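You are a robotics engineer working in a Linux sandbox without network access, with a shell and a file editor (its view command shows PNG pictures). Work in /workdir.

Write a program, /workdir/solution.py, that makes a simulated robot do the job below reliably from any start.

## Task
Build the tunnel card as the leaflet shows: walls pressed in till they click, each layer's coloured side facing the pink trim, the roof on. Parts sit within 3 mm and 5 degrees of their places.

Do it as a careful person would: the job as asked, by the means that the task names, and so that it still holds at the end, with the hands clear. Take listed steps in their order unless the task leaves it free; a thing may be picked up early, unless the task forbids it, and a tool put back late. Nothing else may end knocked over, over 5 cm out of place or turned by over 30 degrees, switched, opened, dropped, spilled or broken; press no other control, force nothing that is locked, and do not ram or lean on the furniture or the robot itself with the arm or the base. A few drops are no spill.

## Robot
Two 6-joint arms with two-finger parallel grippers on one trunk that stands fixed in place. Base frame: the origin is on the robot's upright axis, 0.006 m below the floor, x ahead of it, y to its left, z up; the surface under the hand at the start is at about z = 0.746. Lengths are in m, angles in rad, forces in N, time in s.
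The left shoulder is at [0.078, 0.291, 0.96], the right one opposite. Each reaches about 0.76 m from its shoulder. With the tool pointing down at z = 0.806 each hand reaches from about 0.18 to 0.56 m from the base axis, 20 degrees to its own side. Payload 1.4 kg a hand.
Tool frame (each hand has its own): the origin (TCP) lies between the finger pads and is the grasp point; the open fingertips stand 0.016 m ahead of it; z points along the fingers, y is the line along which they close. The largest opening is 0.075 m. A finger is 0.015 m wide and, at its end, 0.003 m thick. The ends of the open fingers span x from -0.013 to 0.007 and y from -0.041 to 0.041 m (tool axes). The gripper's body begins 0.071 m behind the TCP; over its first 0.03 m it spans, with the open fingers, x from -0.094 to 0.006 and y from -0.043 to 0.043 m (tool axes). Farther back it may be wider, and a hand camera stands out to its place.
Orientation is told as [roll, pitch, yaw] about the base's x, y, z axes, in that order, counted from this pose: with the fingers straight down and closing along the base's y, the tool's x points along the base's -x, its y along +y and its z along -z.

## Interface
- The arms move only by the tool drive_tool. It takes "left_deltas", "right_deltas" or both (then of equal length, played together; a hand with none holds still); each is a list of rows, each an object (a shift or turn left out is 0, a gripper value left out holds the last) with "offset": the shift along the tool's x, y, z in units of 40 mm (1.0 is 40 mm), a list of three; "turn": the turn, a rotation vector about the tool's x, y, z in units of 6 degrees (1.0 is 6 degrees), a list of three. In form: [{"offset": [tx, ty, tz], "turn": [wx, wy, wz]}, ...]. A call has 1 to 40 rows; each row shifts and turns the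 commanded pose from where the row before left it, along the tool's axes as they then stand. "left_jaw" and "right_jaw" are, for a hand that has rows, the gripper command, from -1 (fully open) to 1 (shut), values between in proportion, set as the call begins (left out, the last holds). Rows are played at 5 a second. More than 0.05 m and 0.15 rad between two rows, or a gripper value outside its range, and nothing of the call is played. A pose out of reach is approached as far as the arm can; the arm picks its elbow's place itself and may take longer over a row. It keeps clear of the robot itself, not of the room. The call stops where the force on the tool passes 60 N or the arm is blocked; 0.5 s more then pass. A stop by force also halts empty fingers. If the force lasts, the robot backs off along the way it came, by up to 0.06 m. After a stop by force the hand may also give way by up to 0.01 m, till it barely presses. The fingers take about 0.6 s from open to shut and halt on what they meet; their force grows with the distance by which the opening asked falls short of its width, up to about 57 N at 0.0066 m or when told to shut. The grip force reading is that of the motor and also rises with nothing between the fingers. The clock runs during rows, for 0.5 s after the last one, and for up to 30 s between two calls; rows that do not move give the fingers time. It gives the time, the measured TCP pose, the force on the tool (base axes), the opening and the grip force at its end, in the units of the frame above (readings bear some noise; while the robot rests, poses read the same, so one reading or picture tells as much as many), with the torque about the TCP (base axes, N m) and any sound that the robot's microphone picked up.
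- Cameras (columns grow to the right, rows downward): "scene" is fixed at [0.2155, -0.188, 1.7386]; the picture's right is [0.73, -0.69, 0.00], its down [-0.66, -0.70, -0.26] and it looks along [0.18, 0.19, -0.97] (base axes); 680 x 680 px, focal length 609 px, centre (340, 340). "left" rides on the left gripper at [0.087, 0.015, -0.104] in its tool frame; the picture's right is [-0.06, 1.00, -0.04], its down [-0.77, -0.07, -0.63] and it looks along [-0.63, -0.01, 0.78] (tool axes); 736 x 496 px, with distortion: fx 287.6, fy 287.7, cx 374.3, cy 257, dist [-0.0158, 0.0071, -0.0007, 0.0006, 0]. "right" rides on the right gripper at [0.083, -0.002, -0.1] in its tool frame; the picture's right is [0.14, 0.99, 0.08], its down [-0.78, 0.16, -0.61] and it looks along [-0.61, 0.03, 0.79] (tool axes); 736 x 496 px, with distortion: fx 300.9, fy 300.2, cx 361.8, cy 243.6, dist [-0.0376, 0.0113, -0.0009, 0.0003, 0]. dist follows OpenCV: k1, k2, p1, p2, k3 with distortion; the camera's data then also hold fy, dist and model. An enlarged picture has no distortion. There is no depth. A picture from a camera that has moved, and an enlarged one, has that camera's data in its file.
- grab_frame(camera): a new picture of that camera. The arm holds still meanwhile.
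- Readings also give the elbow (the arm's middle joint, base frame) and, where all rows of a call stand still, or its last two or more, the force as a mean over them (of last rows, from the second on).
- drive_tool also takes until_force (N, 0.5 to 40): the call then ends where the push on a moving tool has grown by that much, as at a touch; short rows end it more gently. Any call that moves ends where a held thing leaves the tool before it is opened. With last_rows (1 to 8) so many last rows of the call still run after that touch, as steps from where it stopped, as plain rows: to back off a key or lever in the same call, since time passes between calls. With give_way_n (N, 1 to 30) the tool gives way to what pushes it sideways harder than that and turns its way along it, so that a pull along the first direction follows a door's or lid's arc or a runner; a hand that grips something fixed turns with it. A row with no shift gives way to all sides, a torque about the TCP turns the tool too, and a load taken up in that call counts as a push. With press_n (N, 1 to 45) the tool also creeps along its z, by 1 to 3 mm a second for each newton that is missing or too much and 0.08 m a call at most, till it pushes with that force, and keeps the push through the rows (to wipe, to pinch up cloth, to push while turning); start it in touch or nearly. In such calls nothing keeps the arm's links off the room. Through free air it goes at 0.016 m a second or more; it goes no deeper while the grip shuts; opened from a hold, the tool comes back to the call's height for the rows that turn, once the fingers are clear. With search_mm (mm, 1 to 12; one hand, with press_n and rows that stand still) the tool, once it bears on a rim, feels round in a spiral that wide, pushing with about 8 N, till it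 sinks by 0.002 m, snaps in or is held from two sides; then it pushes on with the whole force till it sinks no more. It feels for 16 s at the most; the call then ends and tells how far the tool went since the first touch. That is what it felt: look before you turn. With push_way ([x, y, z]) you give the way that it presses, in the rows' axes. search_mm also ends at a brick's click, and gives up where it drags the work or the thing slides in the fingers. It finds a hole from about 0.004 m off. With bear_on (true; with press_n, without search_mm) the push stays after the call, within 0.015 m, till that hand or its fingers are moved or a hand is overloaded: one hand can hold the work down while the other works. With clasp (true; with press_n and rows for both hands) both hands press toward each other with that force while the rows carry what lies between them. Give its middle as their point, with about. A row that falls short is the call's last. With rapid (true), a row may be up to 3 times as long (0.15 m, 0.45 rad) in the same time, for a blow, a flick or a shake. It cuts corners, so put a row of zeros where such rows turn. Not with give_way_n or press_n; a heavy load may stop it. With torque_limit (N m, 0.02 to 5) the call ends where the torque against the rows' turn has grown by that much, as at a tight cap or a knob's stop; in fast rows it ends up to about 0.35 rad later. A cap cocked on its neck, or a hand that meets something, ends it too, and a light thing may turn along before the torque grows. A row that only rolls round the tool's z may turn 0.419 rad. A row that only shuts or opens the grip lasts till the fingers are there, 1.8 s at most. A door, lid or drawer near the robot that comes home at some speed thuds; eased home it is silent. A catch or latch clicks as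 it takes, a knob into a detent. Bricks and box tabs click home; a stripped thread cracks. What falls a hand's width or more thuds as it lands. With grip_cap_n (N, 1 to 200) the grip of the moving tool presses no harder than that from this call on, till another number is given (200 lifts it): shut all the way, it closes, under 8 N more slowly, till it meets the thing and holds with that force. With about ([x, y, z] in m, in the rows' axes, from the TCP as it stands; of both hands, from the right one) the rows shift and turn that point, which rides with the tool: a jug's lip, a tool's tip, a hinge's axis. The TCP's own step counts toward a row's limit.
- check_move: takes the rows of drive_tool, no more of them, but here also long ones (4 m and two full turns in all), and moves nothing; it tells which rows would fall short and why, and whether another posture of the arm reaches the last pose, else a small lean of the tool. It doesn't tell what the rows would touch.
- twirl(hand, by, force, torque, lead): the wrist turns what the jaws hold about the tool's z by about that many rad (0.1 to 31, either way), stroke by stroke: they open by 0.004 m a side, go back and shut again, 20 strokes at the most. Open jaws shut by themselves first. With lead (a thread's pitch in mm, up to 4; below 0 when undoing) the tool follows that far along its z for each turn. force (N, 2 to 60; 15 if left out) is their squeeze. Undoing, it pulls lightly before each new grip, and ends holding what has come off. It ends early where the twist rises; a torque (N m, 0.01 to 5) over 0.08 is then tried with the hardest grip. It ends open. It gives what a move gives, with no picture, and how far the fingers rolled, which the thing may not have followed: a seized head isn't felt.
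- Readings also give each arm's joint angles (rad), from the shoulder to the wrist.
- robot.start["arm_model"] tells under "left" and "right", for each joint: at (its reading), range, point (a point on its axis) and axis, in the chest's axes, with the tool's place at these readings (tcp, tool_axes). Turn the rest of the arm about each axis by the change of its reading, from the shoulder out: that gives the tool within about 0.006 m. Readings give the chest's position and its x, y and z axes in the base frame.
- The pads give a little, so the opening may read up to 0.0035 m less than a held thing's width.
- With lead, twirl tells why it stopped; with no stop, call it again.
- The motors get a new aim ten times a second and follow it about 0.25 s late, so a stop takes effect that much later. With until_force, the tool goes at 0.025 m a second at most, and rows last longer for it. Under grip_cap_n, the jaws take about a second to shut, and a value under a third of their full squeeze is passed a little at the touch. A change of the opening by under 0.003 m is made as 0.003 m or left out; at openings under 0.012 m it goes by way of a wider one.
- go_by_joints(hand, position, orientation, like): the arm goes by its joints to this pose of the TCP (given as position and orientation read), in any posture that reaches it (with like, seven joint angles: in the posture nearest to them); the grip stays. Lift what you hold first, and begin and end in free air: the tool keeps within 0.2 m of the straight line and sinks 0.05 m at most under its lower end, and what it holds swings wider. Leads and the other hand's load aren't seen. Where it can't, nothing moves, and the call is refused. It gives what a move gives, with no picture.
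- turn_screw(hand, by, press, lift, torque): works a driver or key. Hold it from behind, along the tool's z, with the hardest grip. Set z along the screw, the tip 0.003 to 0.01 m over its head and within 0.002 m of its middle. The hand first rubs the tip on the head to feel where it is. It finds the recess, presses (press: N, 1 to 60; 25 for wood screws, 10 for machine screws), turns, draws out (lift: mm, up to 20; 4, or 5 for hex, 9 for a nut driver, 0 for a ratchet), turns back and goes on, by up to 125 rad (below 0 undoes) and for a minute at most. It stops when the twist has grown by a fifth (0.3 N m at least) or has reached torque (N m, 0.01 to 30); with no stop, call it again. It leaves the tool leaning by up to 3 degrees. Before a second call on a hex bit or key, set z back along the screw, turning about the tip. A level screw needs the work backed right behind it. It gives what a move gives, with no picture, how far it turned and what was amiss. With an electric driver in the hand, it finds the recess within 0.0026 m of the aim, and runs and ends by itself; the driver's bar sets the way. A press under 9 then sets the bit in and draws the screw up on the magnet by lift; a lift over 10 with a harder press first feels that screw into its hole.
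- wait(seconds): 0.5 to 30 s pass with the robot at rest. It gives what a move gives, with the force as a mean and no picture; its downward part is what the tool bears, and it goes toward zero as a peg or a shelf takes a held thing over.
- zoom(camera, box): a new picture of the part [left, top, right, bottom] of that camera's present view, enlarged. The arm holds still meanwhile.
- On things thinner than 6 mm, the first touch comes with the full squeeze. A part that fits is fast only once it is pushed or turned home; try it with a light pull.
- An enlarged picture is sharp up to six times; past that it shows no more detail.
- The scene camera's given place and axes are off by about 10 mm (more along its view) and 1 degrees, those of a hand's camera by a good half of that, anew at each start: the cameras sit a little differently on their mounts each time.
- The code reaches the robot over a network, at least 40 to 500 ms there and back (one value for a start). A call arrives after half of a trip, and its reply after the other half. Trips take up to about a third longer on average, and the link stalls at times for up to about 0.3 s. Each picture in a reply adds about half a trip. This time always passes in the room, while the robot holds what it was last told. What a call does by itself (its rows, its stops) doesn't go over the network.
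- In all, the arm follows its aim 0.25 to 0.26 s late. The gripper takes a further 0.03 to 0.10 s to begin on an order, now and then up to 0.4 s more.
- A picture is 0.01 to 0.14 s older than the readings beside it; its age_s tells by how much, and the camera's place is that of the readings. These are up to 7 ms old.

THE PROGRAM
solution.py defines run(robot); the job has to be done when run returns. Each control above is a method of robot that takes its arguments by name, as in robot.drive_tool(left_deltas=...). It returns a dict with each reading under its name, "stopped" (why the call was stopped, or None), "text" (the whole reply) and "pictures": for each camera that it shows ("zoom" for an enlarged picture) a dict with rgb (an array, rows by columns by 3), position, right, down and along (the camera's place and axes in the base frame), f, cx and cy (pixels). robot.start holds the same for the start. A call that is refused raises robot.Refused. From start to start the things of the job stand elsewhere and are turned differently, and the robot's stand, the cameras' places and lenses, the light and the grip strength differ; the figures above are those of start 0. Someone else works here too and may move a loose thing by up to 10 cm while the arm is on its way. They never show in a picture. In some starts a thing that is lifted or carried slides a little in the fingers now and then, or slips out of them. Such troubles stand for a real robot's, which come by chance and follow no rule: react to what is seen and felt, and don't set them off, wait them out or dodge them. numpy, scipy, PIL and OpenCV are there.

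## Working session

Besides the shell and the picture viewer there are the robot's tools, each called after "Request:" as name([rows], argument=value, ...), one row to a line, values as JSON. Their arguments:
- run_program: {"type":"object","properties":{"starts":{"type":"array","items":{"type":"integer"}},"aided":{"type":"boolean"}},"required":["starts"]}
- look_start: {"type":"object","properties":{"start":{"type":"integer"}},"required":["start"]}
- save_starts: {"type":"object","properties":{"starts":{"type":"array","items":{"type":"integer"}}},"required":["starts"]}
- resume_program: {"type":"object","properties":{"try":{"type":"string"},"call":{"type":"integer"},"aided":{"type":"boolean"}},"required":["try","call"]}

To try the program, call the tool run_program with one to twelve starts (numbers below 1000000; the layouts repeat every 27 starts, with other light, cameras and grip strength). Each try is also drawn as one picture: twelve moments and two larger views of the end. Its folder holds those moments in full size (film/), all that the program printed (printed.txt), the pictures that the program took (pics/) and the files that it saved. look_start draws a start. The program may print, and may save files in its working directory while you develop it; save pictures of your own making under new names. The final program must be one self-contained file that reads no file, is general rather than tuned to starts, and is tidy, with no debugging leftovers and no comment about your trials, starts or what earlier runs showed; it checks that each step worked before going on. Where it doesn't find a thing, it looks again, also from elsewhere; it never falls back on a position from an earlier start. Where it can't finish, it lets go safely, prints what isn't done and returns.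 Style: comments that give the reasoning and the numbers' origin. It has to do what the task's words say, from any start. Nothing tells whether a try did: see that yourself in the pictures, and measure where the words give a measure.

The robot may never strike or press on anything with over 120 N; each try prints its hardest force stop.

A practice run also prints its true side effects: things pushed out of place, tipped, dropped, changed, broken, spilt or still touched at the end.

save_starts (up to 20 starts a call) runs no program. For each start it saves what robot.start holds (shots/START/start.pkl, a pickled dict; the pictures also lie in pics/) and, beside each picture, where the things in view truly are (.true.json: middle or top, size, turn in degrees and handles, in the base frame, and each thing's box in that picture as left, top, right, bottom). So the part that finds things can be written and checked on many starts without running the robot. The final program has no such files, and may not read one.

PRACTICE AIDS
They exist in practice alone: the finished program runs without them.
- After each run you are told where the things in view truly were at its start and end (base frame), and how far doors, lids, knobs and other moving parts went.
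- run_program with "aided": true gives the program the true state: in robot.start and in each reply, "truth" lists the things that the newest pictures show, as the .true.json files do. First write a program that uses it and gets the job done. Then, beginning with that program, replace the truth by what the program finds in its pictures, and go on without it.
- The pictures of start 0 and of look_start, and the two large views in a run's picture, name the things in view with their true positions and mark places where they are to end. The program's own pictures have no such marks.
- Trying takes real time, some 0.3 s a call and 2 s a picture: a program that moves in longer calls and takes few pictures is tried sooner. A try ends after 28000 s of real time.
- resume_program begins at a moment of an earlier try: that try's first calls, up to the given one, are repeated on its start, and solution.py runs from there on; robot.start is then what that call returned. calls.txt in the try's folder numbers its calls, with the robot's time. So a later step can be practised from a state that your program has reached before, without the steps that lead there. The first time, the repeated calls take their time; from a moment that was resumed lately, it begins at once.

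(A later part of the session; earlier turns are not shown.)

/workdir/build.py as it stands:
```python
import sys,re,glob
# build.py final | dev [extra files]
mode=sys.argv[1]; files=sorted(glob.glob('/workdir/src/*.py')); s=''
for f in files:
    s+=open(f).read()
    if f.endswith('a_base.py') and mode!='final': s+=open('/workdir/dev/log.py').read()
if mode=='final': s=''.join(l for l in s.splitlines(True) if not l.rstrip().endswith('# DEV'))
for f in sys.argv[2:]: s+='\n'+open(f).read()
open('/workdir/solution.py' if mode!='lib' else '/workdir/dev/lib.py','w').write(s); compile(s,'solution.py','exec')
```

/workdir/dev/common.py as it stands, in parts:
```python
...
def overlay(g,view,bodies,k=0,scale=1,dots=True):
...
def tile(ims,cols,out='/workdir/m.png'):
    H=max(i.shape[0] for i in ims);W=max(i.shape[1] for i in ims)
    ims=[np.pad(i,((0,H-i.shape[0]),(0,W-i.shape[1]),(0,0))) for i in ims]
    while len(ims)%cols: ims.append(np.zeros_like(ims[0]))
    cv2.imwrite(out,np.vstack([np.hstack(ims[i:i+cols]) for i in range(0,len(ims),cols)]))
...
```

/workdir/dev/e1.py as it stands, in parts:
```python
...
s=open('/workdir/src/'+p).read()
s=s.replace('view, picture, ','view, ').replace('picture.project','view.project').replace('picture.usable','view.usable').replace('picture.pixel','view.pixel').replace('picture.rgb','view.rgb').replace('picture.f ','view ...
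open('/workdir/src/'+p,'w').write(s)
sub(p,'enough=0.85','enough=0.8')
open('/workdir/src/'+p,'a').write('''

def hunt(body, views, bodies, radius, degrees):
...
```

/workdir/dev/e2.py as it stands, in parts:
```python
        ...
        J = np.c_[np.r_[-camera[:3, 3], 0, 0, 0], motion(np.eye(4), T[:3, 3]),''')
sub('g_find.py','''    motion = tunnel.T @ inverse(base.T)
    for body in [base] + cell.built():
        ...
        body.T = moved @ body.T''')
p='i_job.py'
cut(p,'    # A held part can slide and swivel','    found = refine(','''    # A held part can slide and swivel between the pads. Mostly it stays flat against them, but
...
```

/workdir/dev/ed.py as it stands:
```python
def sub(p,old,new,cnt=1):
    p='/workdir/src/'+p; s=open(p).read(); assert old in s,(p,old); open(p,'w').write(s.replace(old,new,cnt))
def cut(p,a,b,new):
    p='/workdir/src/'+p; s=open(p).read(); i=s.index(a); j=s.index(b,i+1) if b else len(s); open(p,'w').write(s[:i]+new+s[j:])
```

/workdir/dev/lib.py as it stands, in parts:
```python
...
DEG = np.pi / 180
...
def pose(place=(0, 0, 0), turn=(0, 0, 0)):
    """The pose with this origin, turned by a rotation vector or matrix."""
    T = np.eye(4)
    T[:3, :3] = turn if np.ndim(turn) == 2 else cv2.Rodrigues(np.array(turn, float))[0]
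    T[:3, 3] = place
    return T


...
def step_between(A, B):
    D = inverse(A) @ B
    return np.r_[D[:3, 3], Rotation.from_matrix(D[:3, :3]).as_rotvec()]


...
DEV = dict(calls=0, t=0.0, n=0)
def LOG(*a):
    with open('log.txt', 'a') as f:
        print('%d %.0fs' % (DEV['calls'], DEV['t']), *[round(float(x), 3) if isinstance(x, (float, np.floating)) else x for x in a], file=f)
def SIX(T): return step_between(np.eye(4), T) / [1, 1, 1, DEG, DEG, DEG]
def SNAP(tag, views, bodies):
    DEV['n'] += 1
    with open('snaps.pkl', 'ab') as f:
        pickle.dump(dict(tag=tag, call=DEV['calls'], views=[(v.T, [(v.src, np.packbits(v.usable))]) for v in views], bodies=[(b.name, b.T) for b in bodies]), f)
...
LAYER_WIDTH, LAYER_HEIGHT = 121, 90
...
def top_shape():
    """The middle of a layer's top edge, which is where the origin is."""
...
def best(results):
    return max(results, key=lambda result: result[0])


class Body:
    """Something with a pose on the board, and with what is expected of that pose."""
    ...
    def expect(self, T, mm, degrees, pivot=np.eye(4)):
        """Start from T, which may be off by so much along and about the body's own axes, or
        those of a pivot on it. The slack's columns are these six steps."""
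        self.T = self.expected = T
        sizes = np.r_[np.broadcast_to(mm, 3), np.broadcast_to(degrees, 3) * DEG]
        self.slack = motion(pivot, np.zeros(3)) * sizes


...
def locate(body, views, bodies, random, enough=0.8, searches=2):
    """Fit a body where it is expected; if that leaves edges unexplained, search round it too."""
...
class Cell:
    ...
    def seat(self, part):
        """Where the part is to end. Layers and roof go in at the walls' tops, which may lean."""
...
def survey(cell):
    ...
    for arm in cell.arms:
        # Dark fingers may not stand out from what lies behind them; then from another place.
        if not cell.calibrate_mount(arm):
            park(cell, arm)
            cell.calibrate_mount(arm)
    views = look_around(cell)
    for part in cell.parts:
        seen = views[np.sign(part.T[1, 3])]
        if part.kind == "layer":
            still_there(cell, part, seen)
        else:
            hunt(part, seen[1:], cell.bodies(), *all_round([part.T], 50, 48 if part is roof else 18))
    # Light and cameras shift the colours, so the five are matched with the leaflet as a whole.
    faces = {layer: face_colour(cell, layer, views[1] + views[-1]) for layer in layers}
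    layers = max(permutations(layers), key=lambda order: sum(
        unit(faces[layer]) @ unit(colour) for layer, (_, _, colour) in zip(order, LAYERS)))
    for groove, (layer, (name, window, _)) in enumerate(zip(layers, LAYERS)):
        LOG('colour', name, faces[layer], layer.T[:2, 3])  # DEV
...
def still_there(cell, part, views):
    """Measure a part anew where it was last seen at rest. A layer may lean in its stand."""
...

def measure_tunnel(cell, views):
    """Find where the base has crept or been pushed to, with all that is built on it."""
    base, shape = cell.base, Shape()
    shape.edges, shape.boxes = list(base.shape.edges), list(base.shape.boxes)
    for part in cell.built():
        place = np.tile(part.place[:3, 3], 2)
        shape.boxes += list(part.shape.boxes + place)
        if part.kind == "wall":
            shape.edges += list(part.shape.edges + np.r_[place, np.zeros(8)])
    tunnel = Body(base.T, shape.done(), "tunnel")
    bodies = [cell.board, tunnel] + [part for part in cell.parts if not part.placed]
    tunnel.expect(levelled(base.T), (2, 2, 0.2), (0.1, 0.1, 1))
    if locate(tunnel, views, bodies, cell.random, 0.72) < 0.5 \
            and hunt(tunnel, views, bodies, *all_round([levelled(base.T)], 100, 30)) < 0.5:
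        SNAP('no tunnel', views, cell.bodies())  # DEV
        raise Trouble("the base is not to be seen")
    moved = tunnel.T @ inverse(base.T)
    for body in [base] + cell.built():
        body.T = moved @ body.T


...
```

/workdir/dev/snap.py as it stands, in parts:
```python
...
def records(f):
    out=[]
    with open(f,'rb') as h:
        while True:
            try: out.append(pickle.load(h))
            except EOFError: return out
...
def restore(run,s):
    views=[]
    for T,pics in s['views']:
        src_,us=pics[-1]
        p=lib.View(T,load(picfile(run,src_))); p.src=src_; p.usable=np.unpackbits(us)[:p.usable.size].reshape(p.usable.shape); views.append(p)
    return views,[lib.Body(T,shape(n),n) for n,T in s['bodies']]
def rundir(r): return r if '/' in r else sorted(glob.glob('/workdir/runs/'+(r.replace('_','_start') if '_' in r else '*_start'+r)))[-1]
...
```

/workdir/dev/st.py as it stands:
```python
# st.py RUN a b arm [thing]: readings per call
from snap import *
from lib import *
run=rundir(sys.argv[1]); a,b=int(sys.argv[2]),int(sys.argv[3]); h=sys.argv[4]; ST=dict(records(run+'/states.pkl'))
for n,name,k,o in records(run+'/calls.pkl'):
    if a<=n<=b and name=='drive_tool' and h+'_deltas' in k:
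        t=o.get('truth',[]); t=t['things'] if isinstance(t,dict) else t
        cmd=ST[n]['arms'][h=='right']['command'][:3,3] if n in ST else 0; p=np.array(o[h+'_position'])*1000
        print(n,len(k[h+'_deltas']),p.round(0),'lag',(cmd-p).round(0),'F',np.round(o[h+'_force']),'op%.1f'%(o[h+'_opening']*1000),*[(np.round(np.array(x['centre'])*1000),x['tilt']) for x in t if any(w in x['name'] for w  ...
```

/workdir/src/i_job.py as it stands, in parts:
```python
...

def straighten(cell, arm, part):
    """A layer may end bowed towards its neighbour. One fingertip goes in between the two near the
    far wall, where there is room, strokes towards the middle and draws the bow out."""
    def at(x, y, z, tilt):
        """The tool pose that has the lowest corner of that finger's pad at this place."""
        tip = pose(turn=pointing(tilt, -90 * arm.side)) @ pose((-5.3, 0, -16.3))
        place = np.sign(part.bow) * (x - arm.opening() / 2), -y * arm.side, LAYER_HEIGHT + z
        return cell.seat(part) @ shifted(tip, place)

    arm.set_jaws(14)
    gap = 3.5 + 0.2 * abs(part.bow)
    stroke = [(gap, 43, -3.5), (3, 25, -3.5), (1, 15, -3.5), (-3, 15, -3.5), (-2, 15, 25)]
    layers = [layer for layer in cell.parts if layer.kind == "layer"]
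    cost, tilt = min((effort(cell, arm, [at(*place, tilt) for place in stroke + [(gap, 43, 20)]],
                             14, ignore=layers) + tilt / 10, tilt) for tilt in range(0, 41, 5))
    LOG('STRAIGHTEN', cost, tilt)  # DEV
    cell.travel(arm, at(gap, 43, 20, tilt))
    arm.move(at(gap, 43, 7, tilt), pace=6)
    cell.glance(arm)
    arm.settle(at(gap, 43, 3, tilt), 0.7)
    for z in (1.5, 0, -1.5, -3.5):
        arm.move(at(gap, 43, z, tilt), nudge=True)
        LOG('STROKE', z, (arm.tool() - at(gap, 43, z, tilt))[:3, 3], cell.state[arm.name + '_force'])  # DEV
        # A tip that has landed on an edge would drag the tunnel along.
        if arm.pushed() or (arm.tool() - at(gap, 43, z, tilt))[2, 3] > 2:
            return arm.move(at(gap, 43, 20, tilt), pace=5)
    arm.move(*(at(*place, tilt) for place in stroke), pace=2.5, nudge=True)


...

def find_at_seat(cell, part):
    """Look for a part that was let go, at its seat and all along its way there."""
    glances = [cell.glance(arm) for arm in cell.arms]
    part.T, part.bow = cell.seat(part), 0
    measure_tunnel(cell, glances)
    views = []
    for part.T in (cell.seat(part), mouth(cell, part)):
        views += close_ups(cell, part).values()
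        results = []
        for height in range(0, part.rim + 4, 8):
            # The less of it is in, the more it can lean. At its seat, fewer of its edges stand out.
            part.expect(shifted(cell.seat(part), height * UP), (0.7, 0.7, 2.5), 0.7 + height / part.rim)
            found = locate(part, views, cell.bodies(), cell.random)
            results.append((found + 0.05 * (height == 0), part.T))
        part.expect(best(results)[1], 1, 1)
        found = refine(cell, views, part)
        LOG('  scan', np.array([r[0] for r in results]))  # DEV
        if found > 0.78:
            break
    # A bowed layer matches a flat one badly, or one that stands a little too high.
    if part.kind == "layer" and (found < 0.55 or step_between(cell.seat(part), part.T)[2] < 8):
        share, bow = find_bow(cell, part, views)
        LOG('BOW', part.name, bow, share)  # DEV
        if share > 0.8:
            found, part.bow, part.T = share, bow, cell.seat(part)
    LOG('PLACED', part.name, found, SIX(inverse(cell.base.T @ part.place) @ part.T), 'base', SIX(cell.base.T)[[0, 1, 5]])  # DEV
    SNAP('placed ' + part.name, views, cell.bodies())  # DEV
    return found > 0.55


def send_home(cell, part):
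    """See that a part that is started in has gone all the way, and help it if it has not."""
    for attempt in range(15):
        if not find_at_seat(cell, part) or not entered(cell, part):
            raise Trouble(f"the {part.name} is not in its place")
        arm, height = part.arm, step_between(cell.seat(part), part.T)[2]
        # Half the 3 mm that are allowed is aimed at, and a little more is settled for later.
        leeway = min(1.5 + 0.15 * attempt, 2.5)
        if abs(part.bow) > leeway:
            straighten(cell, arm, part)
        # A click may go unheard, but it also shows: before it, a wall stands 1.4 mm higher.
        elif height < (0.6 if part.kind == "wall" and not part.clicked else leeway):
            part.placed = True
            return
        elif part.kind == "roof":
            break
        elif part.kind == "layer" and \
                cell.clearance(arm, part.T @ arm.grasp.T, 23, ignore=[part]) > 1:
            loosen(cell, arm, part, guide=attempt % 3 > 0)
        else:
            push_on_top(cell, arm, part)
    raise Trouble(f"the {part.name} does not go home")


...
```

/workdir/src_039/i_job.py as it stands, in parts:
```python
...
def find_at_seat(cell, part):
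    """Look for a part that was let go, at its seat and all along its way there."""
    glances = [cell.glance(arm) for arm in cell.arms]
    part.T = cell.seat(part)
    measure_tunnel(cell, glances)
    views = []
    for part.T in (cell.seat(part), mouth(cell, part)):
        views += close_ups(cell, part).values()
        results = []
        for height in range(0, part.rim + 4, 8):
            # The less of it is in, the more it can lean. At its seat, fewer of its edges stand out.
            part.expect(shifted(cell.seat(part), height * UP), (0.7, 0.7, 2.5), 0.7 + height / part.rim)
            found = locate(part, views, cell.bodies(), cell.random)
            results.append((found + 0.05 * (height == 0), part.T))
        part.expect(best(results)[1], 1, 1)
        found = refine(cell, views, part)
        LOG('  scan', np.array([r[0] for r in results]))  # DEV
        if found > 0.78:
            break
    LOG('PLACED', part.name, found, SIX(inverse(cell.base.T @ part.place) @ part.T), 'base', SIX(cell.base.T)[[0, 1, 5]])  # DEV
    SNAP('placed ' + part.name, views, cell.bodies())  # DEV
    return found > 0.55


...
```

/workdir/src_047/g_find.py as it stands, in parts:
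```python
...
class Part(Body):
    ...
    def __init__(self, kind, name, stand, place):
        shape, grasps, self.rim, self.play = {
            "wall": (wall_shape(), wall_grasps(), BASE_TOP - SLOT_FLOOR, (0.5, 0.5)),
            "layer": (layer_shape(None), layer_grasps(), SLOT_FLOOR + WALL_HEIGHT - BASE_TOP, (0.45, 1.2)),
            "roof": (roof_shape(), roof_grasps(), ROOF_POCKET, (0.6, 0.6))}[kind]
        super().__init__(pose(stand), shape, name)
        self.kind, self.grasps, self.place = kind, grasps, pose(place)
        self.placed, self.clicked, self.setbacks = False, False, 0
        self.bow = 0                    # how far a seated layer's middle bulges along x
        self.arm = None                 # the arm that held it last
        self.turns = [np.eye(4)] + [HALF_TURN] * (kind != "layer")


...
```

```bash
cd /workdir/dev; cat > e.py <<'E'
from ed import *
cut('i_job.py','def straighten(','def find_at_seat','''def find_top(cell, part, views):
    """Look for the middle of a layer's top edge at the height of its seat. The layer may be bowed
    by some 3 mm there; with its ends in the grooves, that takes it half as far from its place."""
    top, shares = Body(part.T, top_shape(), "top"), []
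    bodies = [body for body in cell.bodies() if body is not part] + [top]
    for x in (-3, -1.5, 0, 1.5, 3):
        top.expect(cell.seat(part) @ pose((x, 0, LAYER_HEIGHT)), (0.5, 0.01, 0.2), (0.1, 0.1, 2))
        shares.append(locate(top, views, bodies, cell.random))
        if shares[-1] == max(shares): DEV['bow'] = step_between(cell.seat(part), top.T)[0]  # DEV
    LOG('BOW', part.name, DEV['bow'], max(shares))  # DEV
    return max(shares)


''')
cut('i_job.py','        share, bow = find_bow','    LOG(\'PLACED\'','''        if find_top(cell, part, views) > 0.72:
            found, part.T = 1, cell.seat(part)
''')
sub('i_job.py','part.T, part.bow = cell.seat(part), 0','part.T = cell.seat(part)')
sub('i_job.py','''        if abs(part.bow) > leeway:
            straighten(cell, arm, part)
''','')
sub('i_job.py','        elif height < (0.6','        if height < (0.6')
sub('g_find.py','''        self.bow = 0                    # how far a seated layer's middle bulges along x
''','')
E
python3 e.py; grep -n bow ../src/*.py; ../sl.sh 047_68 190 196 'hunt'; ../sl.sh 047_68 369 372 'hunt';  ../sl.sh 047_70 192 195 'hunt'; ../sl.sh 047_72 311 314 'hunt'; python3 snap.py 047_68 | tr -d "'()" | grep -oE '[0-9]+, (there|hunted)[^,]*, [0-9]+' | tr '\n' ';'
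```

```text
../src/e_arm.py:78:        """Joint angles (elbow up) for a tool pose, and the millimetres of reach to spare."""
../src/i_job.py:189:    if it is a layer, bows and skids aside, and the push is taken off it again."""
../src/i_job.py:281:    """Look for the middle of a layer's top edge at the height of its seat. The layer may be bowed
../src/i_job.py:288:        if shares[-1] == max(shares): DEV['bow'] = step_between(cell.seat(part), top.T)[0]  # DEV
../src/i_job.py:289:    LOG('BOW', part.name, DEV['bow'], max(shares))  # DEV
../src/i_job.py:312:    # A bowed layer matches a flat one badly, or one that stands a little too high.
190 glance right 0.9 0.6 0.1 0.8 -0.2 -0.1 0.0 0.956
190 travel right 24 0 -240.9 -221.4 257.9
191 plan purple layer 6.754 left 0 0 81|t58 to-90
191 travel right 24 0 -240.9 -221.4 257.9
192 travel left 24 0 90.0 215.3 126.8
194 glance left 0.809 -0.5 -1.1 -1.4 -0.1 0.3 -0.2 0.958
194 locate purple layer 0.4 0.5 0.5 89.8 189.9 -0.0 0.0 -0.8 0.0 -0.1 0.0 0.0 0.0 -0.8 0.0
194 TROUBLE the purple layer has been moved
195 travel left 24 0 -222.7 407.8 259.6
196 travel right 24 0 -241.0 -221.5 257.7
369 travel left 24 0 3.2 215.5 126.9
371 glance left 0.828 0.1 -1.0 -1. -0.1 -0.1 -0.2 0.958
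371 locate cream layer 0.5 0.5 0.5 -0.2 190.0 0.1 -0.0 2.0 0.0 -0.2 -0.0 0. -0. 0.1 0.0
371 TROUBLE the cream layer has been moved
372 travel left 24 0 -221.9 409.3 262.6
192 travel right 24 0 -84.9 167.0 130.6
194 glance right 0.876 -0.4 -0.5 -0.0 0.2 -0.0 -0.2 0.992
194 locate teal layer 0.4 0.4 0.4 -84.8 190.0 0.3 0.0 0.3 0.1 0.0 0. -0. 0. 0.3 0.1
194 TROUBLE the teal layer has been moved
195 travel left 24 0 -240.4 404.8 234.3
311 travel left 24 0 -0.2 202.7 138.1
313 glance left 0.893 -0.6 -0.3 0.1 -0.1 0. -0.0 0.956
313 locate cream layer 0.4 0.4 0.4 -0.0 189.5 0.1 0.0 0.4 -0.1 -0.1 -0.1 0.0 0.0 0.6 -0.1
313 TROUBLE the cream layer has been moved
314 travel left 24 0 -191.3 272.5 248.2
0, there layer, 26;1, there layer, 26;2, there layer, 26;3, there layer, 26;4, there layer, 26;6, there left wall, 29;12, there right wall, 85;17, there orange layer, 126;22, there purple layer, 194;23, hunted purple layer, 203;24, there purple layer, 206;29, there teal layer, 238;37, there pink layer, 302;46, there cream layer, 371;47, hunted cream layer, 380;48, there cream layer, 383;53, there roof, 414;
```

```bash
cd /workdir/dev && python3 - <<'E'
from snap import *
ims=[]
for r,n in (('047_68',194),('047_70',194),('047_72',313),('047_68',206)):
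    run=rundir(r); s=[s for s in records(run+'/snaps.pkl') if s['call']==n][0]; views,bodies=restore(run,s)
    im=overlay(g,views[0],[b for b in bodies if b.name==s['tag'][6:] or b.name=='board'],-1,2)
    ims.append(im[:640,560:960])
tile(ims,4)
E
grep -h -A1 ' glance' ../runs/047_*/log.txt | grep -E 'locate .*layer' | sed -E 's/.*layer \[([^]]*)\].*/\1/' | awk '{m=0; for(i=1;i<=NF;i++) if($i>m)m=$i; print m}' | sort -n | tr '\n' ' '
```

```text
0.46 0.47 0.51 0.52 0.69 0.7 0.72 0.74 0.75 0.75 0.76 0.77 0.77 0.78 0.78 0.79 0.8 0.8 0.8 0.8 0.81 0.81 0.81 0.81 0.81 0.82 0.82 0.83 0.84 0.84 0.84 0.84 0.84 0.85 0.85 0.85 0.86 0.86 0.86 0.86 0.87 0.87 0.87 0.88 0.88 0.89 0.89 0.89 0.9 0.9 0.9 0.9 0.9 0.9 0.91 0.91 0.92 0.92 0.92 0.93 0.94 
```

View /workdir/m.png

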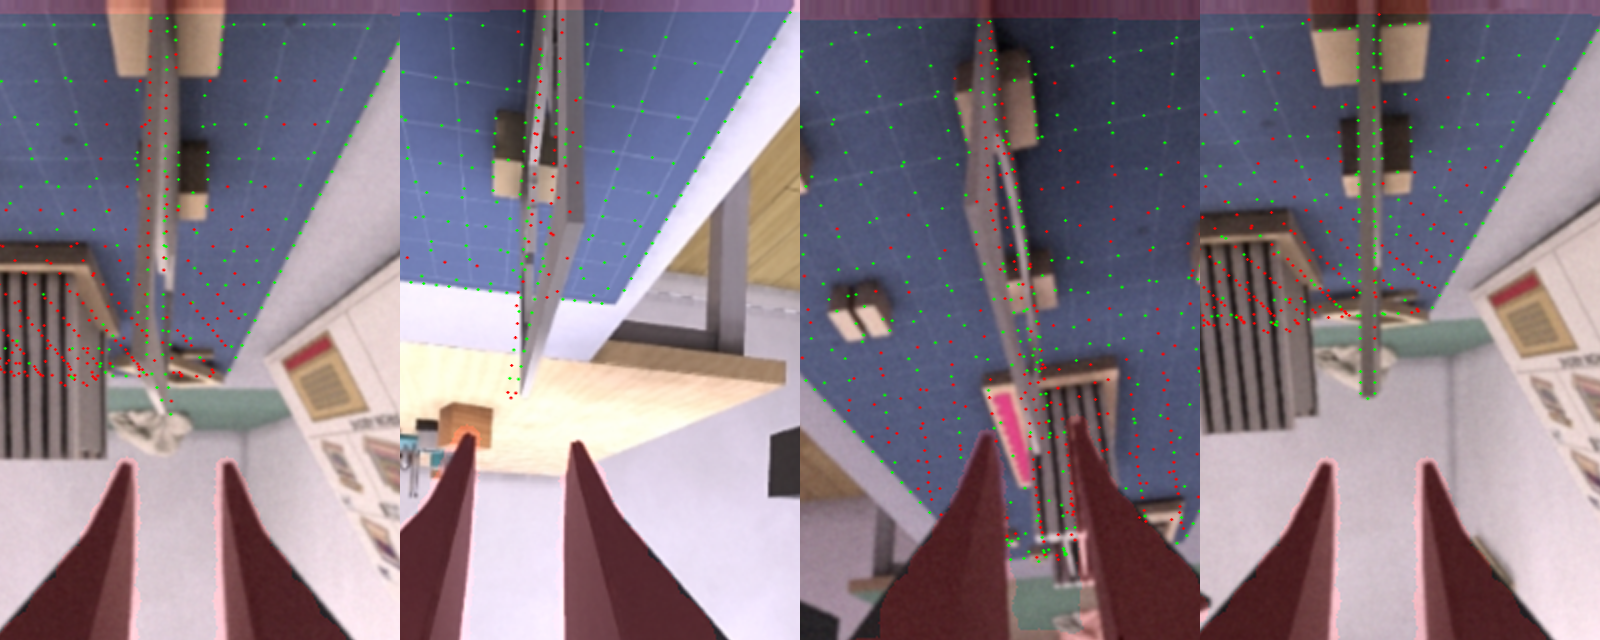

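```bash
cd /workdir/dev && cat > e.py <<'E'
from ed import *
cut('g_find.py','    if part.kind == "layer":\n        part.expect(part.T, (0.4','def measure_tunnel','''    start, results = part.T, []
    for lean in (0, -2, 2, -4, 4) if part.kind == "layer" else (0,):
        slack = ((0.4, 1.5, 0.3), (0.2, 1.5, 0.3)) if part.kind == "layer" else ((1.5, 1.5, 0.4), (0.5, 0.5, 1))
        part.expect(start @ pose(turn=(0, lean * DEG, 0)), *slack)
        results.append((locate(part, views, cell.bodies(), cell.random), part.T))
    found, part.T = best([(0.55, start)] + results)
    SNAP('there ' + part.name, views, cell.bodies())  # DEV
    return found > 0.55


''')
E
python3 e.py; OMP_NUM_THREADS=1 python3 - <<'E'
from snap import *
from lib import *
import lib
out=[]; lib.LOG=lambda *a:out.append(round(max(a[2]),2)); lib.SNAP=lambda *a:0
for r,n in (('047_68',194),('047_68',371),('047_70',194),('047_72',313),('047_68',206)):
    run=rundir(r); s=[s for s in records(run+'/snaps.pkl') if s['call']==n][0]; views,bodies=restore(run,s)
    p=[b for b in bodies if b.name==s['tag'][6:]][0]; p.kind='layer'; out.clear()
    c=type('C',(),dict(bodies=lambda s:bodies,random=np.random.default_rng(0)))()
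    print(still_there(c,p,views),np.array(out),SIX(p.T))
E
../sl.sh 047_68 306 366 'hunt|locate|travel|peck|glance'; ../sl.sh 047_76 160 176 'hunt|locate|peck';  ../sl.sh 047_74 160 222 'hunt|locate|travel|peck|glance'
```

```text
True [0.8  0.8  0.53 0.81 0.53] [ 90.5  189.07   0.01   0.08  -3.29  -0.1 ]
True [0.54 0.64 0.52 0.8  0.55] [  0.18 189.62   0.17  -0.04  -3.04  -0.08]
True [0.45 0.94 0.45 0.94 0.46] [-84.53 189.75   0.27   0.05  -3.31  -0.02]
True [0.46 0.51 0.49 0.83 0.49] [  0.38 190.2    0.16   0.01  -3.38  -0.06]
True [0.83 0.87 0.83 0.83 0.86] [ 90.72 188.16   0.16   0.06  -3.34   0.12]
310 watch pink layer 0.699 0.6 3.1 29.4 0.0 -0.6 0.6 slid 0.2 1.6 0.1 -0.2 -0.2 0.0 base 0.4 0.3 -0.7
313 watch pink layer 0.912 -1.3 1. 6.6 0.1 0.2 0.2 slid 0.1 0.3 -0.8 0.2 -0.0 0.1 base 0.4 0.3 -0.7
324 watch pink layer 0.299 1.3 0.0 -7.6 -0.3 -0.3 5.4 slid -0.7 0.1 -1.0 -0.5 0. 5.8 base 0.4 0.2 -0.8
328 watch pink layer 0.901 0.6 -1.4 5.0 0. 0.0 -0.2 slid -0.3 -0.9 0.5 -0.0 0.1 0.2 base 0.3 0.5 -0.5
344 watch pink layer 0.332 3.8 -3.6 -1.9 -1.5 -1.6 -1.5 slid 2.2 -4.1 5.2 -1.7 -1.0 -0.8 base 0.4 0.9 -0.5
348 watch pink layer 0.775 0.3 -0.6 5.6 0.1 -0.0 -0.2 slid -0.2 -0.7 -0.6 0.1 0.0 0.0 base 0.3 1.2 -0.3
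362 watch pink layer 0.919 -0.1 -0.3 -8.2 -0.4 -0.4 -0.2 slid 0.3 -0.3 -0.6 -0.2 -0.4 0.0 base 0.3 1.2 -0.3
362 IN pink layer 2
161 scan 0.9 0.9 0.6 0.4 0.4 0.3 0.3 0.3 0.4 0.4 0.6 0.5 0.5
161 BOW orange layer 0.883
161 PLACED orange layer 0.939 -0.0 -0.2 0.0 -0. -0. -0.0 base 1.1 0.1 0.4
161 plan purple layer 6.742 right 0 -17 81|t58 to90
161 travel left 24 0 -218.9 438.6 250.8
162 travel right 24 2 89.9 147.5 126.8
164 wide right 0.144 0.3 0.3 -0.3 -0.0 -0.3 0.2 0.985
164 glance right 0.802 15. 4.4 12.5 -0.1 0.6 0.8 0.985
167 closed 2.4 -0.0 -1.3 -0.2 0.1 0.1 -0.1
168 travel right 24 2 21. -16.9 218.0
169 travel left 24 0 -58.0 87.8 227.6
171 glance left 0.915 0.3 0.4 -0.4 -0. 0.1 -0.0 0.985
172 wide right 0.368 -0.9 -2.2 0.7 0.3 -0.1 -0.8 0.985
172 glance right 0.863 -7.6 1.6 -9.3 -0.1 -0.8 -0.0 0.985
172 watch purple layer 0.603 12.9 -11.4 29.8 -0.6 -0.0 -1.1 slid -0.2 -8.3 1.8 -0.1 0.0 -0.2 base 0.9 0.0 0.5
172 travel left 24 0 -218.9 438.4 250.7
173 travel right 24 0 21.0 -17.3 217.2
174 travel left 24 0 -58.2 87.9 227.7
176 glance left 0.904 -0.0 -0.4 0.1 -0.0 0.0 0.0 0.985
164 scan 0.3 0.3 0.3 0.3 0.3 0.3 0.3 0.3 0.4 0.5 0.5 0.5 0.5
166 scan 0.3 0.3 0.4 0.3 0.3 0.3 0.3 0.3 0.5 0.5 0.5 0.4 0.4
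166 PLACED purple layer 0.5 -0.4 0.3 70.2 -1.9 1.3 -0.4 base 0.0 -0.1 -0.2
170 closed 2.6 0.0 1.1 0.3 -0.0 0.0 -0.0
172 LOOSEN purple layer -1.1 1.7 72.3 0.2 0.5 0.2
178 scan 0.3 0.2 0.3 0.3 0.4 0.3 0.3 0.4 0.6 0.8 0.5 0.5 0.5
180 scan 0.3 0.2 0.3 0.3 0.3 0.3 0.3 0.4 0.6 0.6 0.6 0.4 0.4
180 PLACED purple layer 0.615 -0.6 0.0 69.8 -1.1 1.4 -0.4 base 0.1 2.8 0.2
186 closed 2.6 0.7 0.7 0.1 -0.2 0.2 0.0
199 LOOSEN purple layer 2.3 -0.5 68.7 -0.2 -0.4 0.4
205 scan 0.4 0.3 0.3 0.3 0.3 0.3 0.3 0.4 0.7 0.7 0.8 0.6 0.5
205 PLACED purple layer 0.825 -0.7 -0.2 69.4 -0.0 2.0 -0.4 base 1.8 3.0 -0.3
209 closed 2.6 1.6 0.1 -0.5 -0.0 0.3 -0.0
```

```bash
cd /workdir/dev && python3 - <<'E'
from snap import *
ims=[]
for r,n in (('047_76',164),('047_74',166),('047_68',324)):
    run=rundir(r); s=[s for s in records(run+'/snaps.pkl') if s['call']==n][0]; views,bodies=restore(run,s)
    for v in views[:2] if n!=166 else views[:1]+views[2:]: ims.append(overlay(g,v,bodies,-1,.8*736/v.size[0]))
tile(ims,2)
E
python3 st.py 047_76 160 170 right purple board
```

```text
163 34 [569.  32. 884.] lag [-2.  2. -1.] F [-10.  -3.  -0.] op23.4 (array([576.,  62., 781.]), 0) (array([ 489., -125.,  749.]), 0)
165 9 [585.  49. 835.] lag [-1.  0. -1.] F [2. 2. 1.] op23.4 (array([576.,  62., 781.]), 0) (array([ 489., -125.,  749.]), 0)
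166 2 [585.  49. 833.] lag [-1.  1. -0.] F [3. 0. 0.] op23.4 (array([576.,  62., 781.]), 0) (array([ 489., -125.,  749.]), 0)
167 4 [586.  49. 834.] lag [-2.  0. -1.] F [-9. -3. -0.] op2.4 (array([576.,  63., 782.]), 1) (array([ 489., -125.,  749.]), 0)
168 6 [586.  49. 859.] lag [-1.  0.  3.] F [13.  5. -2.] op2.4 (array([572.,  64., 805.]), 0) (array([ 489., -125.,  749.]), 0)
169 23 [ 521. -146.  962.] lag [-2.  2. -0.] F [-8.  2. -1.] op2.4 (array([ 522., -135.,  917.]), 0) (array([ 489., -125.,  749.]), 0)
```

View /workdir/m.png

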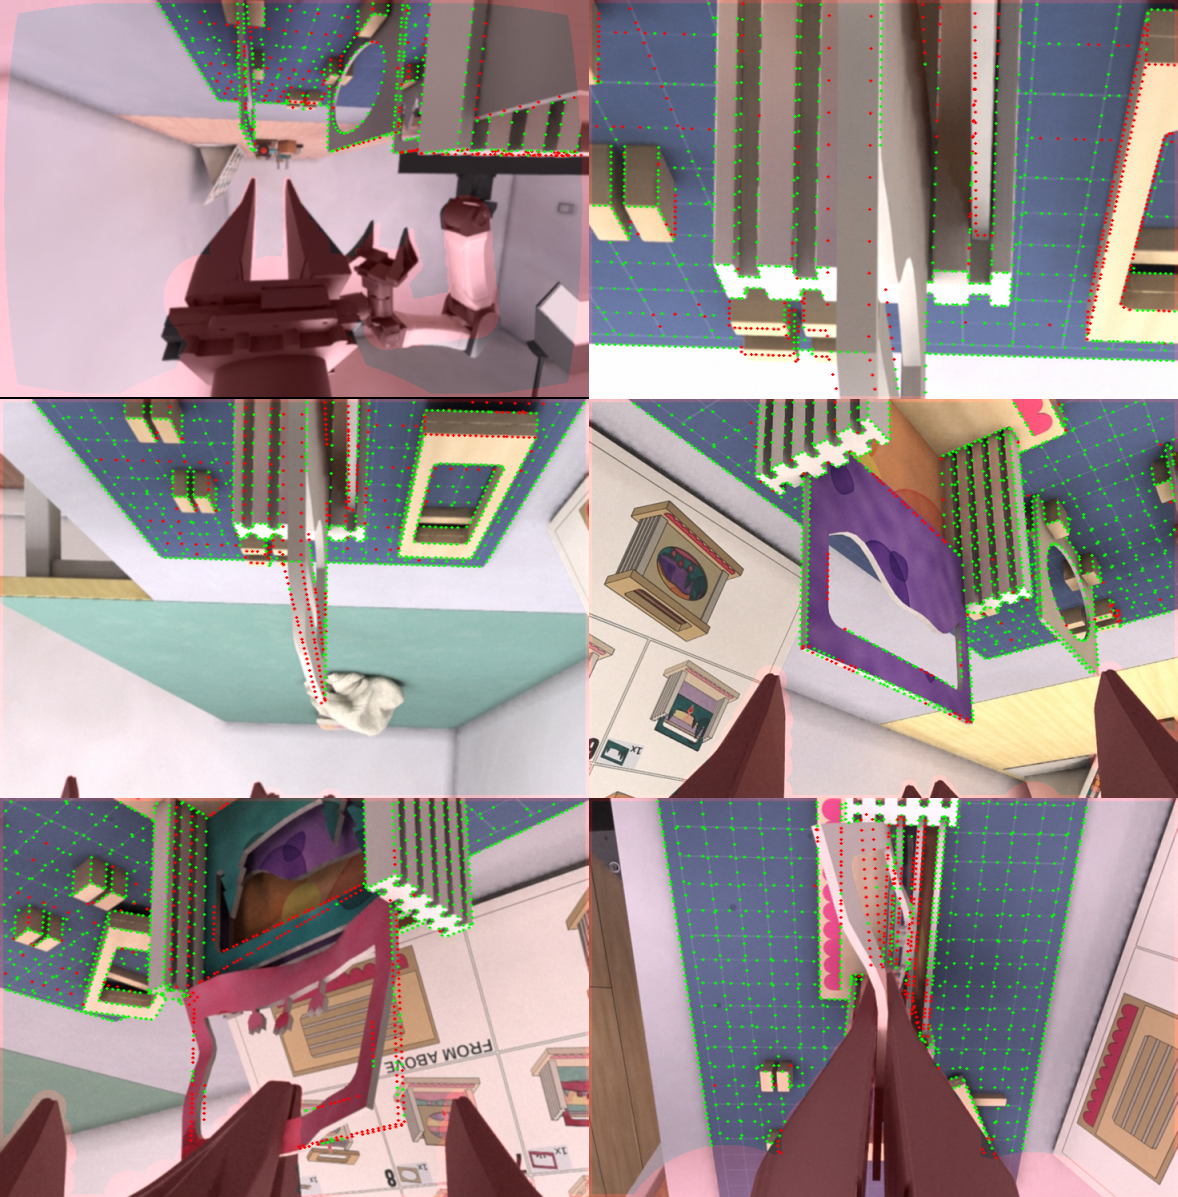

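```bash
cd /workdir && ls && wc -l src/*.py && cat src/a_base.py src/b_shapes.py src/c_kit.py
```

```text
build.py
cal.pkl
cal2.pkl
dev
lg.sh
m.png
m2.png
m3.png
m4.png
mont.py
old
pics
runs
shots
sl.sh
solution.py
src
src_013
src_018
src_030
src_039
src_047
start0
tab.py
tab.txt
   70 src/a_base.py
   45 src/b_shapes.py
  131 src/c_kit.py
  323 src/d_vision.py
  225 src/e_arm.py
  238 src/f_cell.py
  181 src/g_find.py
  112 src/h_plan.py
  437 src/i_job.py
 1762 total
from collections import namedtuple
from functools import lru_cache
from itertools import permutations, product

import cv2
import numpy as np
from scipy.linalg import block_diag
from scipy.spatial.distance import cdist
from scipy.spatial.transform import Rotation

DEG = np.pi / 180


# ---------------------------------------------------------------------------------------------
# Poses are 4 x 4 matrices. A "step" is six numbers: a shift and a rotation vector.
# ---------------------------------------------------------------------------------------------

def pose(place=(0, 0, 0), turn=(0, 0, 0)):
    """The pose with this origin, turned by a rotation vector or matrix."""
    T = np.eye(4)
    T[:3, :3] = turn if np.ndim(turn) == 2 else cv2.Rodrigues(np.array(turn, float))[0]
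    T[:3, 3] = place
    return T


def inverse(T):
    return pose(-T[:3, :3].T @ T[:3, 3], T[:3, :3].T)


def stepped(T, step):
    """T after a step that is given in its own axes."""
    return T @ pose(step[:3], step[3:])


def step_between(A, B):
    D = inverse(A) @ B
    return np.r_[D[:3, 3], Rotation.from_matrix(D[:3, :3]).as_rotvec()]


def motion(frame, point):
    """The matrix that turns a small step of a frame into shift and turn of a point riding on it."""
    R = frame[:3, :3]
    return np.block([[R, np.cross(R.T, point - frame[:3, 3]).T], [np.zeros((3, 3)), R]])


def between(A, B, pace):
    """Poses on the straight way from A to B, B included; 4 mrad count as one millimetre."""
    step = step_between(A, B)
    count = int(max(np.linalg.norm(step[:3]), 250 * np.linalg.norm(step[3:])) / pace) + 1
    return [stepped(A, step * (i + 1) / count) for i in range(count)]


def scaled(T, factor):
    return pose(T[:3, 3] * factor, T[:3, :3])


def shifted(T, by):
    return pose(T[:3, 3] + by, T[:3, :3])


def turned(T, by):
    return pose(T[:3, 3], pose(turn=by)[:3, :3] @ T[:3, :3])


def carry(T, points):
    return np.asarray(points) @ T[:3, :3].T + T[:3, 3]


def unit(v):
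    return v / np.maximum(np.linalg.norm(v, axis=-1, keepdims=True), 1e-12)


class Shape:
    """A rigid part as its sharp edges (to match with pictures) and boxes (what it hides)."""

    def __init__(self):
        self.edges, self.boxes = [], []

    def edge(self, a, b, side_a, side_b, line=False):
        """An edge with the normals of the two faces that meet in it; or a printed thin line.
        The last column is, for one of many parallel edges, how far along x the next one lies."""
        self.edges.append(np.r_[a, b, side_a, side_b, line, 0])

    def prism(self, outline, low, high, axis=2, ends=(0, 1), sides=True):
        """Edges of an outline (anticlockwise round material) drawn out along an axis."""
        def lift(p, h):
            return np.roll([p[0], p[1], h], axis + 1)
        outline = np.array(outline, float)
        run = unit(np.roll(outline, -1, 0) - outline)
        out = [lift((d[1], -d[0]), 0) for d in run]
        for i, (p, q) in enumerate(zip(outline, np.roll(outline, -1, 0))):
            for end in ends:
                h = (low, high)[end]
                self.edge(lift(p, h), lift(q, h), out[i], lift((0, 0), 2 * end - 1))
            if sides and out[i] @ out[i - 1] < 0.75:
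                self.edge(lift(p, low), lift(p, high), out[i], out[i - 1])

    def box(self, x, y, dx, dy, low, high):
        self.boxes.append([x - dx / 2, y - dy / 2, low, x + dx / 2, y + dy / 2, high])

    def done(self):
        self.edges, self.boxes = np.array(self.edges), np.array(self.boxes)
        # Points on the edges of the box round it, to keep it clear of things when it is carried.
        self.low, self.high = self.edges[:, :3].min(0), self.edges[:, :3].max(0)
        marks = [np.linspace(a, b, int((b - a) / 8) + 2) for a, b in zip(self.low, self.high)]
        grid = np.stack(np.meshgrid(*marks), -1).reshape(-1, 3)
        self.hull = grid[((grid == self.low) | (grid == self.high)).sum(1) >= 2]
        return self


def oblong(x, y, dx, dy):
    return np.array([[-1, -1], [1, -1], [1, 1], [-1, 1]]) * [dx / 2, dy / 2] + [x, y]


UP = np.array([0.0, 0.0, 1.0])


# ---------------------------------------------------------------------------------------------
# The kit, as measured in close-up pictures. Board axes: the origin is the middle of the blue
# top, x points away from the pink trim, y to the robot's left, z up. Kits differ in size but
# not in proportion, so lengths on the board are in the kit's own millimetres (a grid square
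# is 20); how long these are is found from the arms' motion.
# ---------------------------------------------------------------------------------------------

BASE_TOP, SLOT_FLOOR, SLOT_X, SLOT_Y = 12, 4, 10, 63      # slots of 51 x 13 for walls of 50 x 12
WALL_HEIGHT, GROOVE_PITCH = 105, 9.8                      # grooves 3.9 wide for layers 3 thick
LAYER_WIDTH, LAYER_HEIGHT = 121, 90
ROOF_POCKET = 6                                           # how far the roof sinks over the walls
# The leaflet's order, from the rearmost groove forward: name, window and the colour of the band
# along the top of the front (red, green, blue).
LAYERS = [("orange", None, (183, 115, 93)), ("purple", "frame", (90, 66, 136)),
          ("teal", "frame", (32, 94, 99)), ("pink", "frame", (154, 62, 101)),
          ("cream", "oval", (152, 147, 143))]
LAYER_STANDS = [(-85, 190), (0, 190), (90, 190), (-80, -190), (5, -190)]
WALL_STANDS = [(20, 315), (-40, -315)]
ROOF_STAND = (95, -220, 8)
TABLE = -8


def board_shape():
    """The board with its grid and the stands for the parts."""
    s = Shape()
    s.prism(oblong(0, 0, 299.4, 719.6), TABLE, 0, ends=(1,), sides=False)
    for x in range(-140, 141, 20):
        s.edge((x, -350, 0), (x, 350, 0), UP, UP, line=True)
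    for y in range(-350, 351, 20):
        s.edge((-140, y, 0), (140, y, 0), UP, UP, line=True)
    blocks = [(*c, 10, 20) for stand in LAYER_STANDS for c in oblong(*stand, 14, 76)]
    blocks += [(*c, 20, 10) for stand in WALL_STANDS for c in oblong(*stand, 27, 23)]
    for block in blocks:
        s.prism(oblong(*block), 0, 17.6, ends=(1,))
        s.box(*block, 0, 18)
    for y in (-40, 40):
        s.box(ROOF_STAND[0], ROOF_STAND[1] + y, 60, 8, 0, 8)
    return s.done()


def base_shape():
    """A plate with two slots; as it is laid out, its axes are those of the board."""
    s = Shape()
    s.prism(oblong(2, 0, 84, 156), 0, BASE_TOP)
    s.edge((-23.7, -70, BASE_TOP), (-23.7, 70, BASE_TOP), UP, UP)      # the trim's straight side
    s.box(2, 0, 84, 156, 0, SLOT_FLOOR)
    for piece in ((2, 0, 84, 113), (2, 73.75, 84, 8.5), (2, -73.75, 84, 8.5),
                  (-27.75, 0, 24.5, 156), (39.75, 0, 8.5, 156)):
        s.box(*piece, 0, BASE_TOP)
    for y in (-SLOT_Y, SLOT_Y):
        for top in (SLOT_FLOOR, BASE_TOP):
            s.prism(oblong(SLOT_X, y, 51, 13)[::-1], 0, top, ends=(1,), sides=False)
    return s.done()


def wall_shape():
    """Five grooves in either face; the origin is in the middle of its foot."""
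    s = Shape()
    face = [(-25, -6)]
    for x in np.arange(-2, 3) * GROOVE_PITCH:
        face += [(x - 1.93, -6), (x - 1.93, -2), (x + 1.93, -2), (x + 1.93, -6)]
    face = np.array(face + [(25, -6)])
    s.prism(np.r_[face, -face], 0, WALL_HEIGHT)
    for edge in s.edges:
        edge[13] = 3.9 * (edge[2] != edge[5] and abs(edge[0]) < 24)
    s.box(0, 0, 50, 4, 0, WALL_HEIGHT)
    for a, b in zip(face[0::4, 0], face[1::4, 0]):
        s.box((a + b) / 2, 0, b - a, 12, 0, WALL_HEIGHT)
    return s.done()


def layer_shape(window):
    """The coloured side faces -x; the origin is in the middle of its foot."""
    s = Shape()
    y, z = LAYER_WIDTH / 2, LAYER_HEIGHT
    s.prism([(2.5 - y, 0), (y - 2.5, 0), (y, 2.5), (y, z), (-y, z), (-y, 2.5)], -1.47, 1.47, axis=0)
    s.box(0, 0, 2.94, LAYER_WIDTH, 0, z)
    if window == "oval":
        t = -np.arange(32) * np.pi / 16
        s.prism(np.c_[47 * np.cos(t), 46 + 32 * np.sin(t)], -1.47, 1.47, axis=0)
    if window == "frame":
        for x in (-1.47, 1.47):
            for a, b in (((-44, 77), (44, 77)), ((-50.5, 50), (-50.5, 70)), ((50.5, 50), (50.5, 70))):
                s.edge((x, *a), (x, *b), (x, 0, 0), (x, 0, 0))
    return s.done()


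def corner_shape(side):
    """The left (1) or right (-1) corner of a layer's foot, with the origin at its tip."""
    s = Shape()
    outline = np.array([(-30, 0), (-2.5, 0), (0, 2.5), (0, 28), (-30, 28)]) * [side, 1]
    s.prism(outline[::side], -1.47, 1.47, axis=0, sides=False)
    s.edges = [edge for edge in s.edges if edge[7] * side > 0.5 or edge[8] < -0.5]
    s.box(0, -15 * side, 2.94, 30, 0, 28)
    return s.done()


def top_shape():
    """The middle of a layer's top edge, which is where the origin is."""
    s = Shape()
    for side in (-1, 1):
        s.edge((1.47 * side, -16, 0), (1.47 * side, 16, 0), UP, (side, 0, 0))
    s.box(0, 0, 2.94, 32, -12, 0)
    return s.done()


def roof_shape():
    """A frame round a window; the origin is in the middle of its underside."""
    s = Shape()
    s.prism(oblong(0, 0, 59, 150), 0, 12)
    window = np.array([(20.8, 47), (20.8, -47), (17.8, -50), (-17.8, -50)])
    s.prism(np.r_[window, -window], 0, 12, sides=False)
    for side in (-1, 1):
        s.box(side * 25.15, 0, 8.7, 150, 0, 12)
        s.box(0, side * 62.5, 59, 25, 0, 12)
    return s.done()


def finger_shape(opening):
    """The fingers' outline as their own camera sees it (tool axes, true millimetres)."""
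    s = Shape()
    outline = np.array([(5.8, 22.8, -47.8), (5.6, 21.5, -44), (5.7, 8.6, -13.5), (5.5, 7.5, -10.3),
                        (5.5, 2.9, 15.5), (6, 1.8, 16.2), (4.7, 0, 16.5), (-5.2, 0, 16.5),
                        (-16.2, 0, 4.7), (-26.1, 0.6, -6.3), (-50, 2.1, -33)])
    for side in (-1, 1):
        line = (outline + [0, opening / 2, 0]) * [1, side, 1]
        for a, b in zip(line, line[1:]):
            s.edge(a, b, (1, 0, 0), (1, 0, 0))
    return s.done()
```

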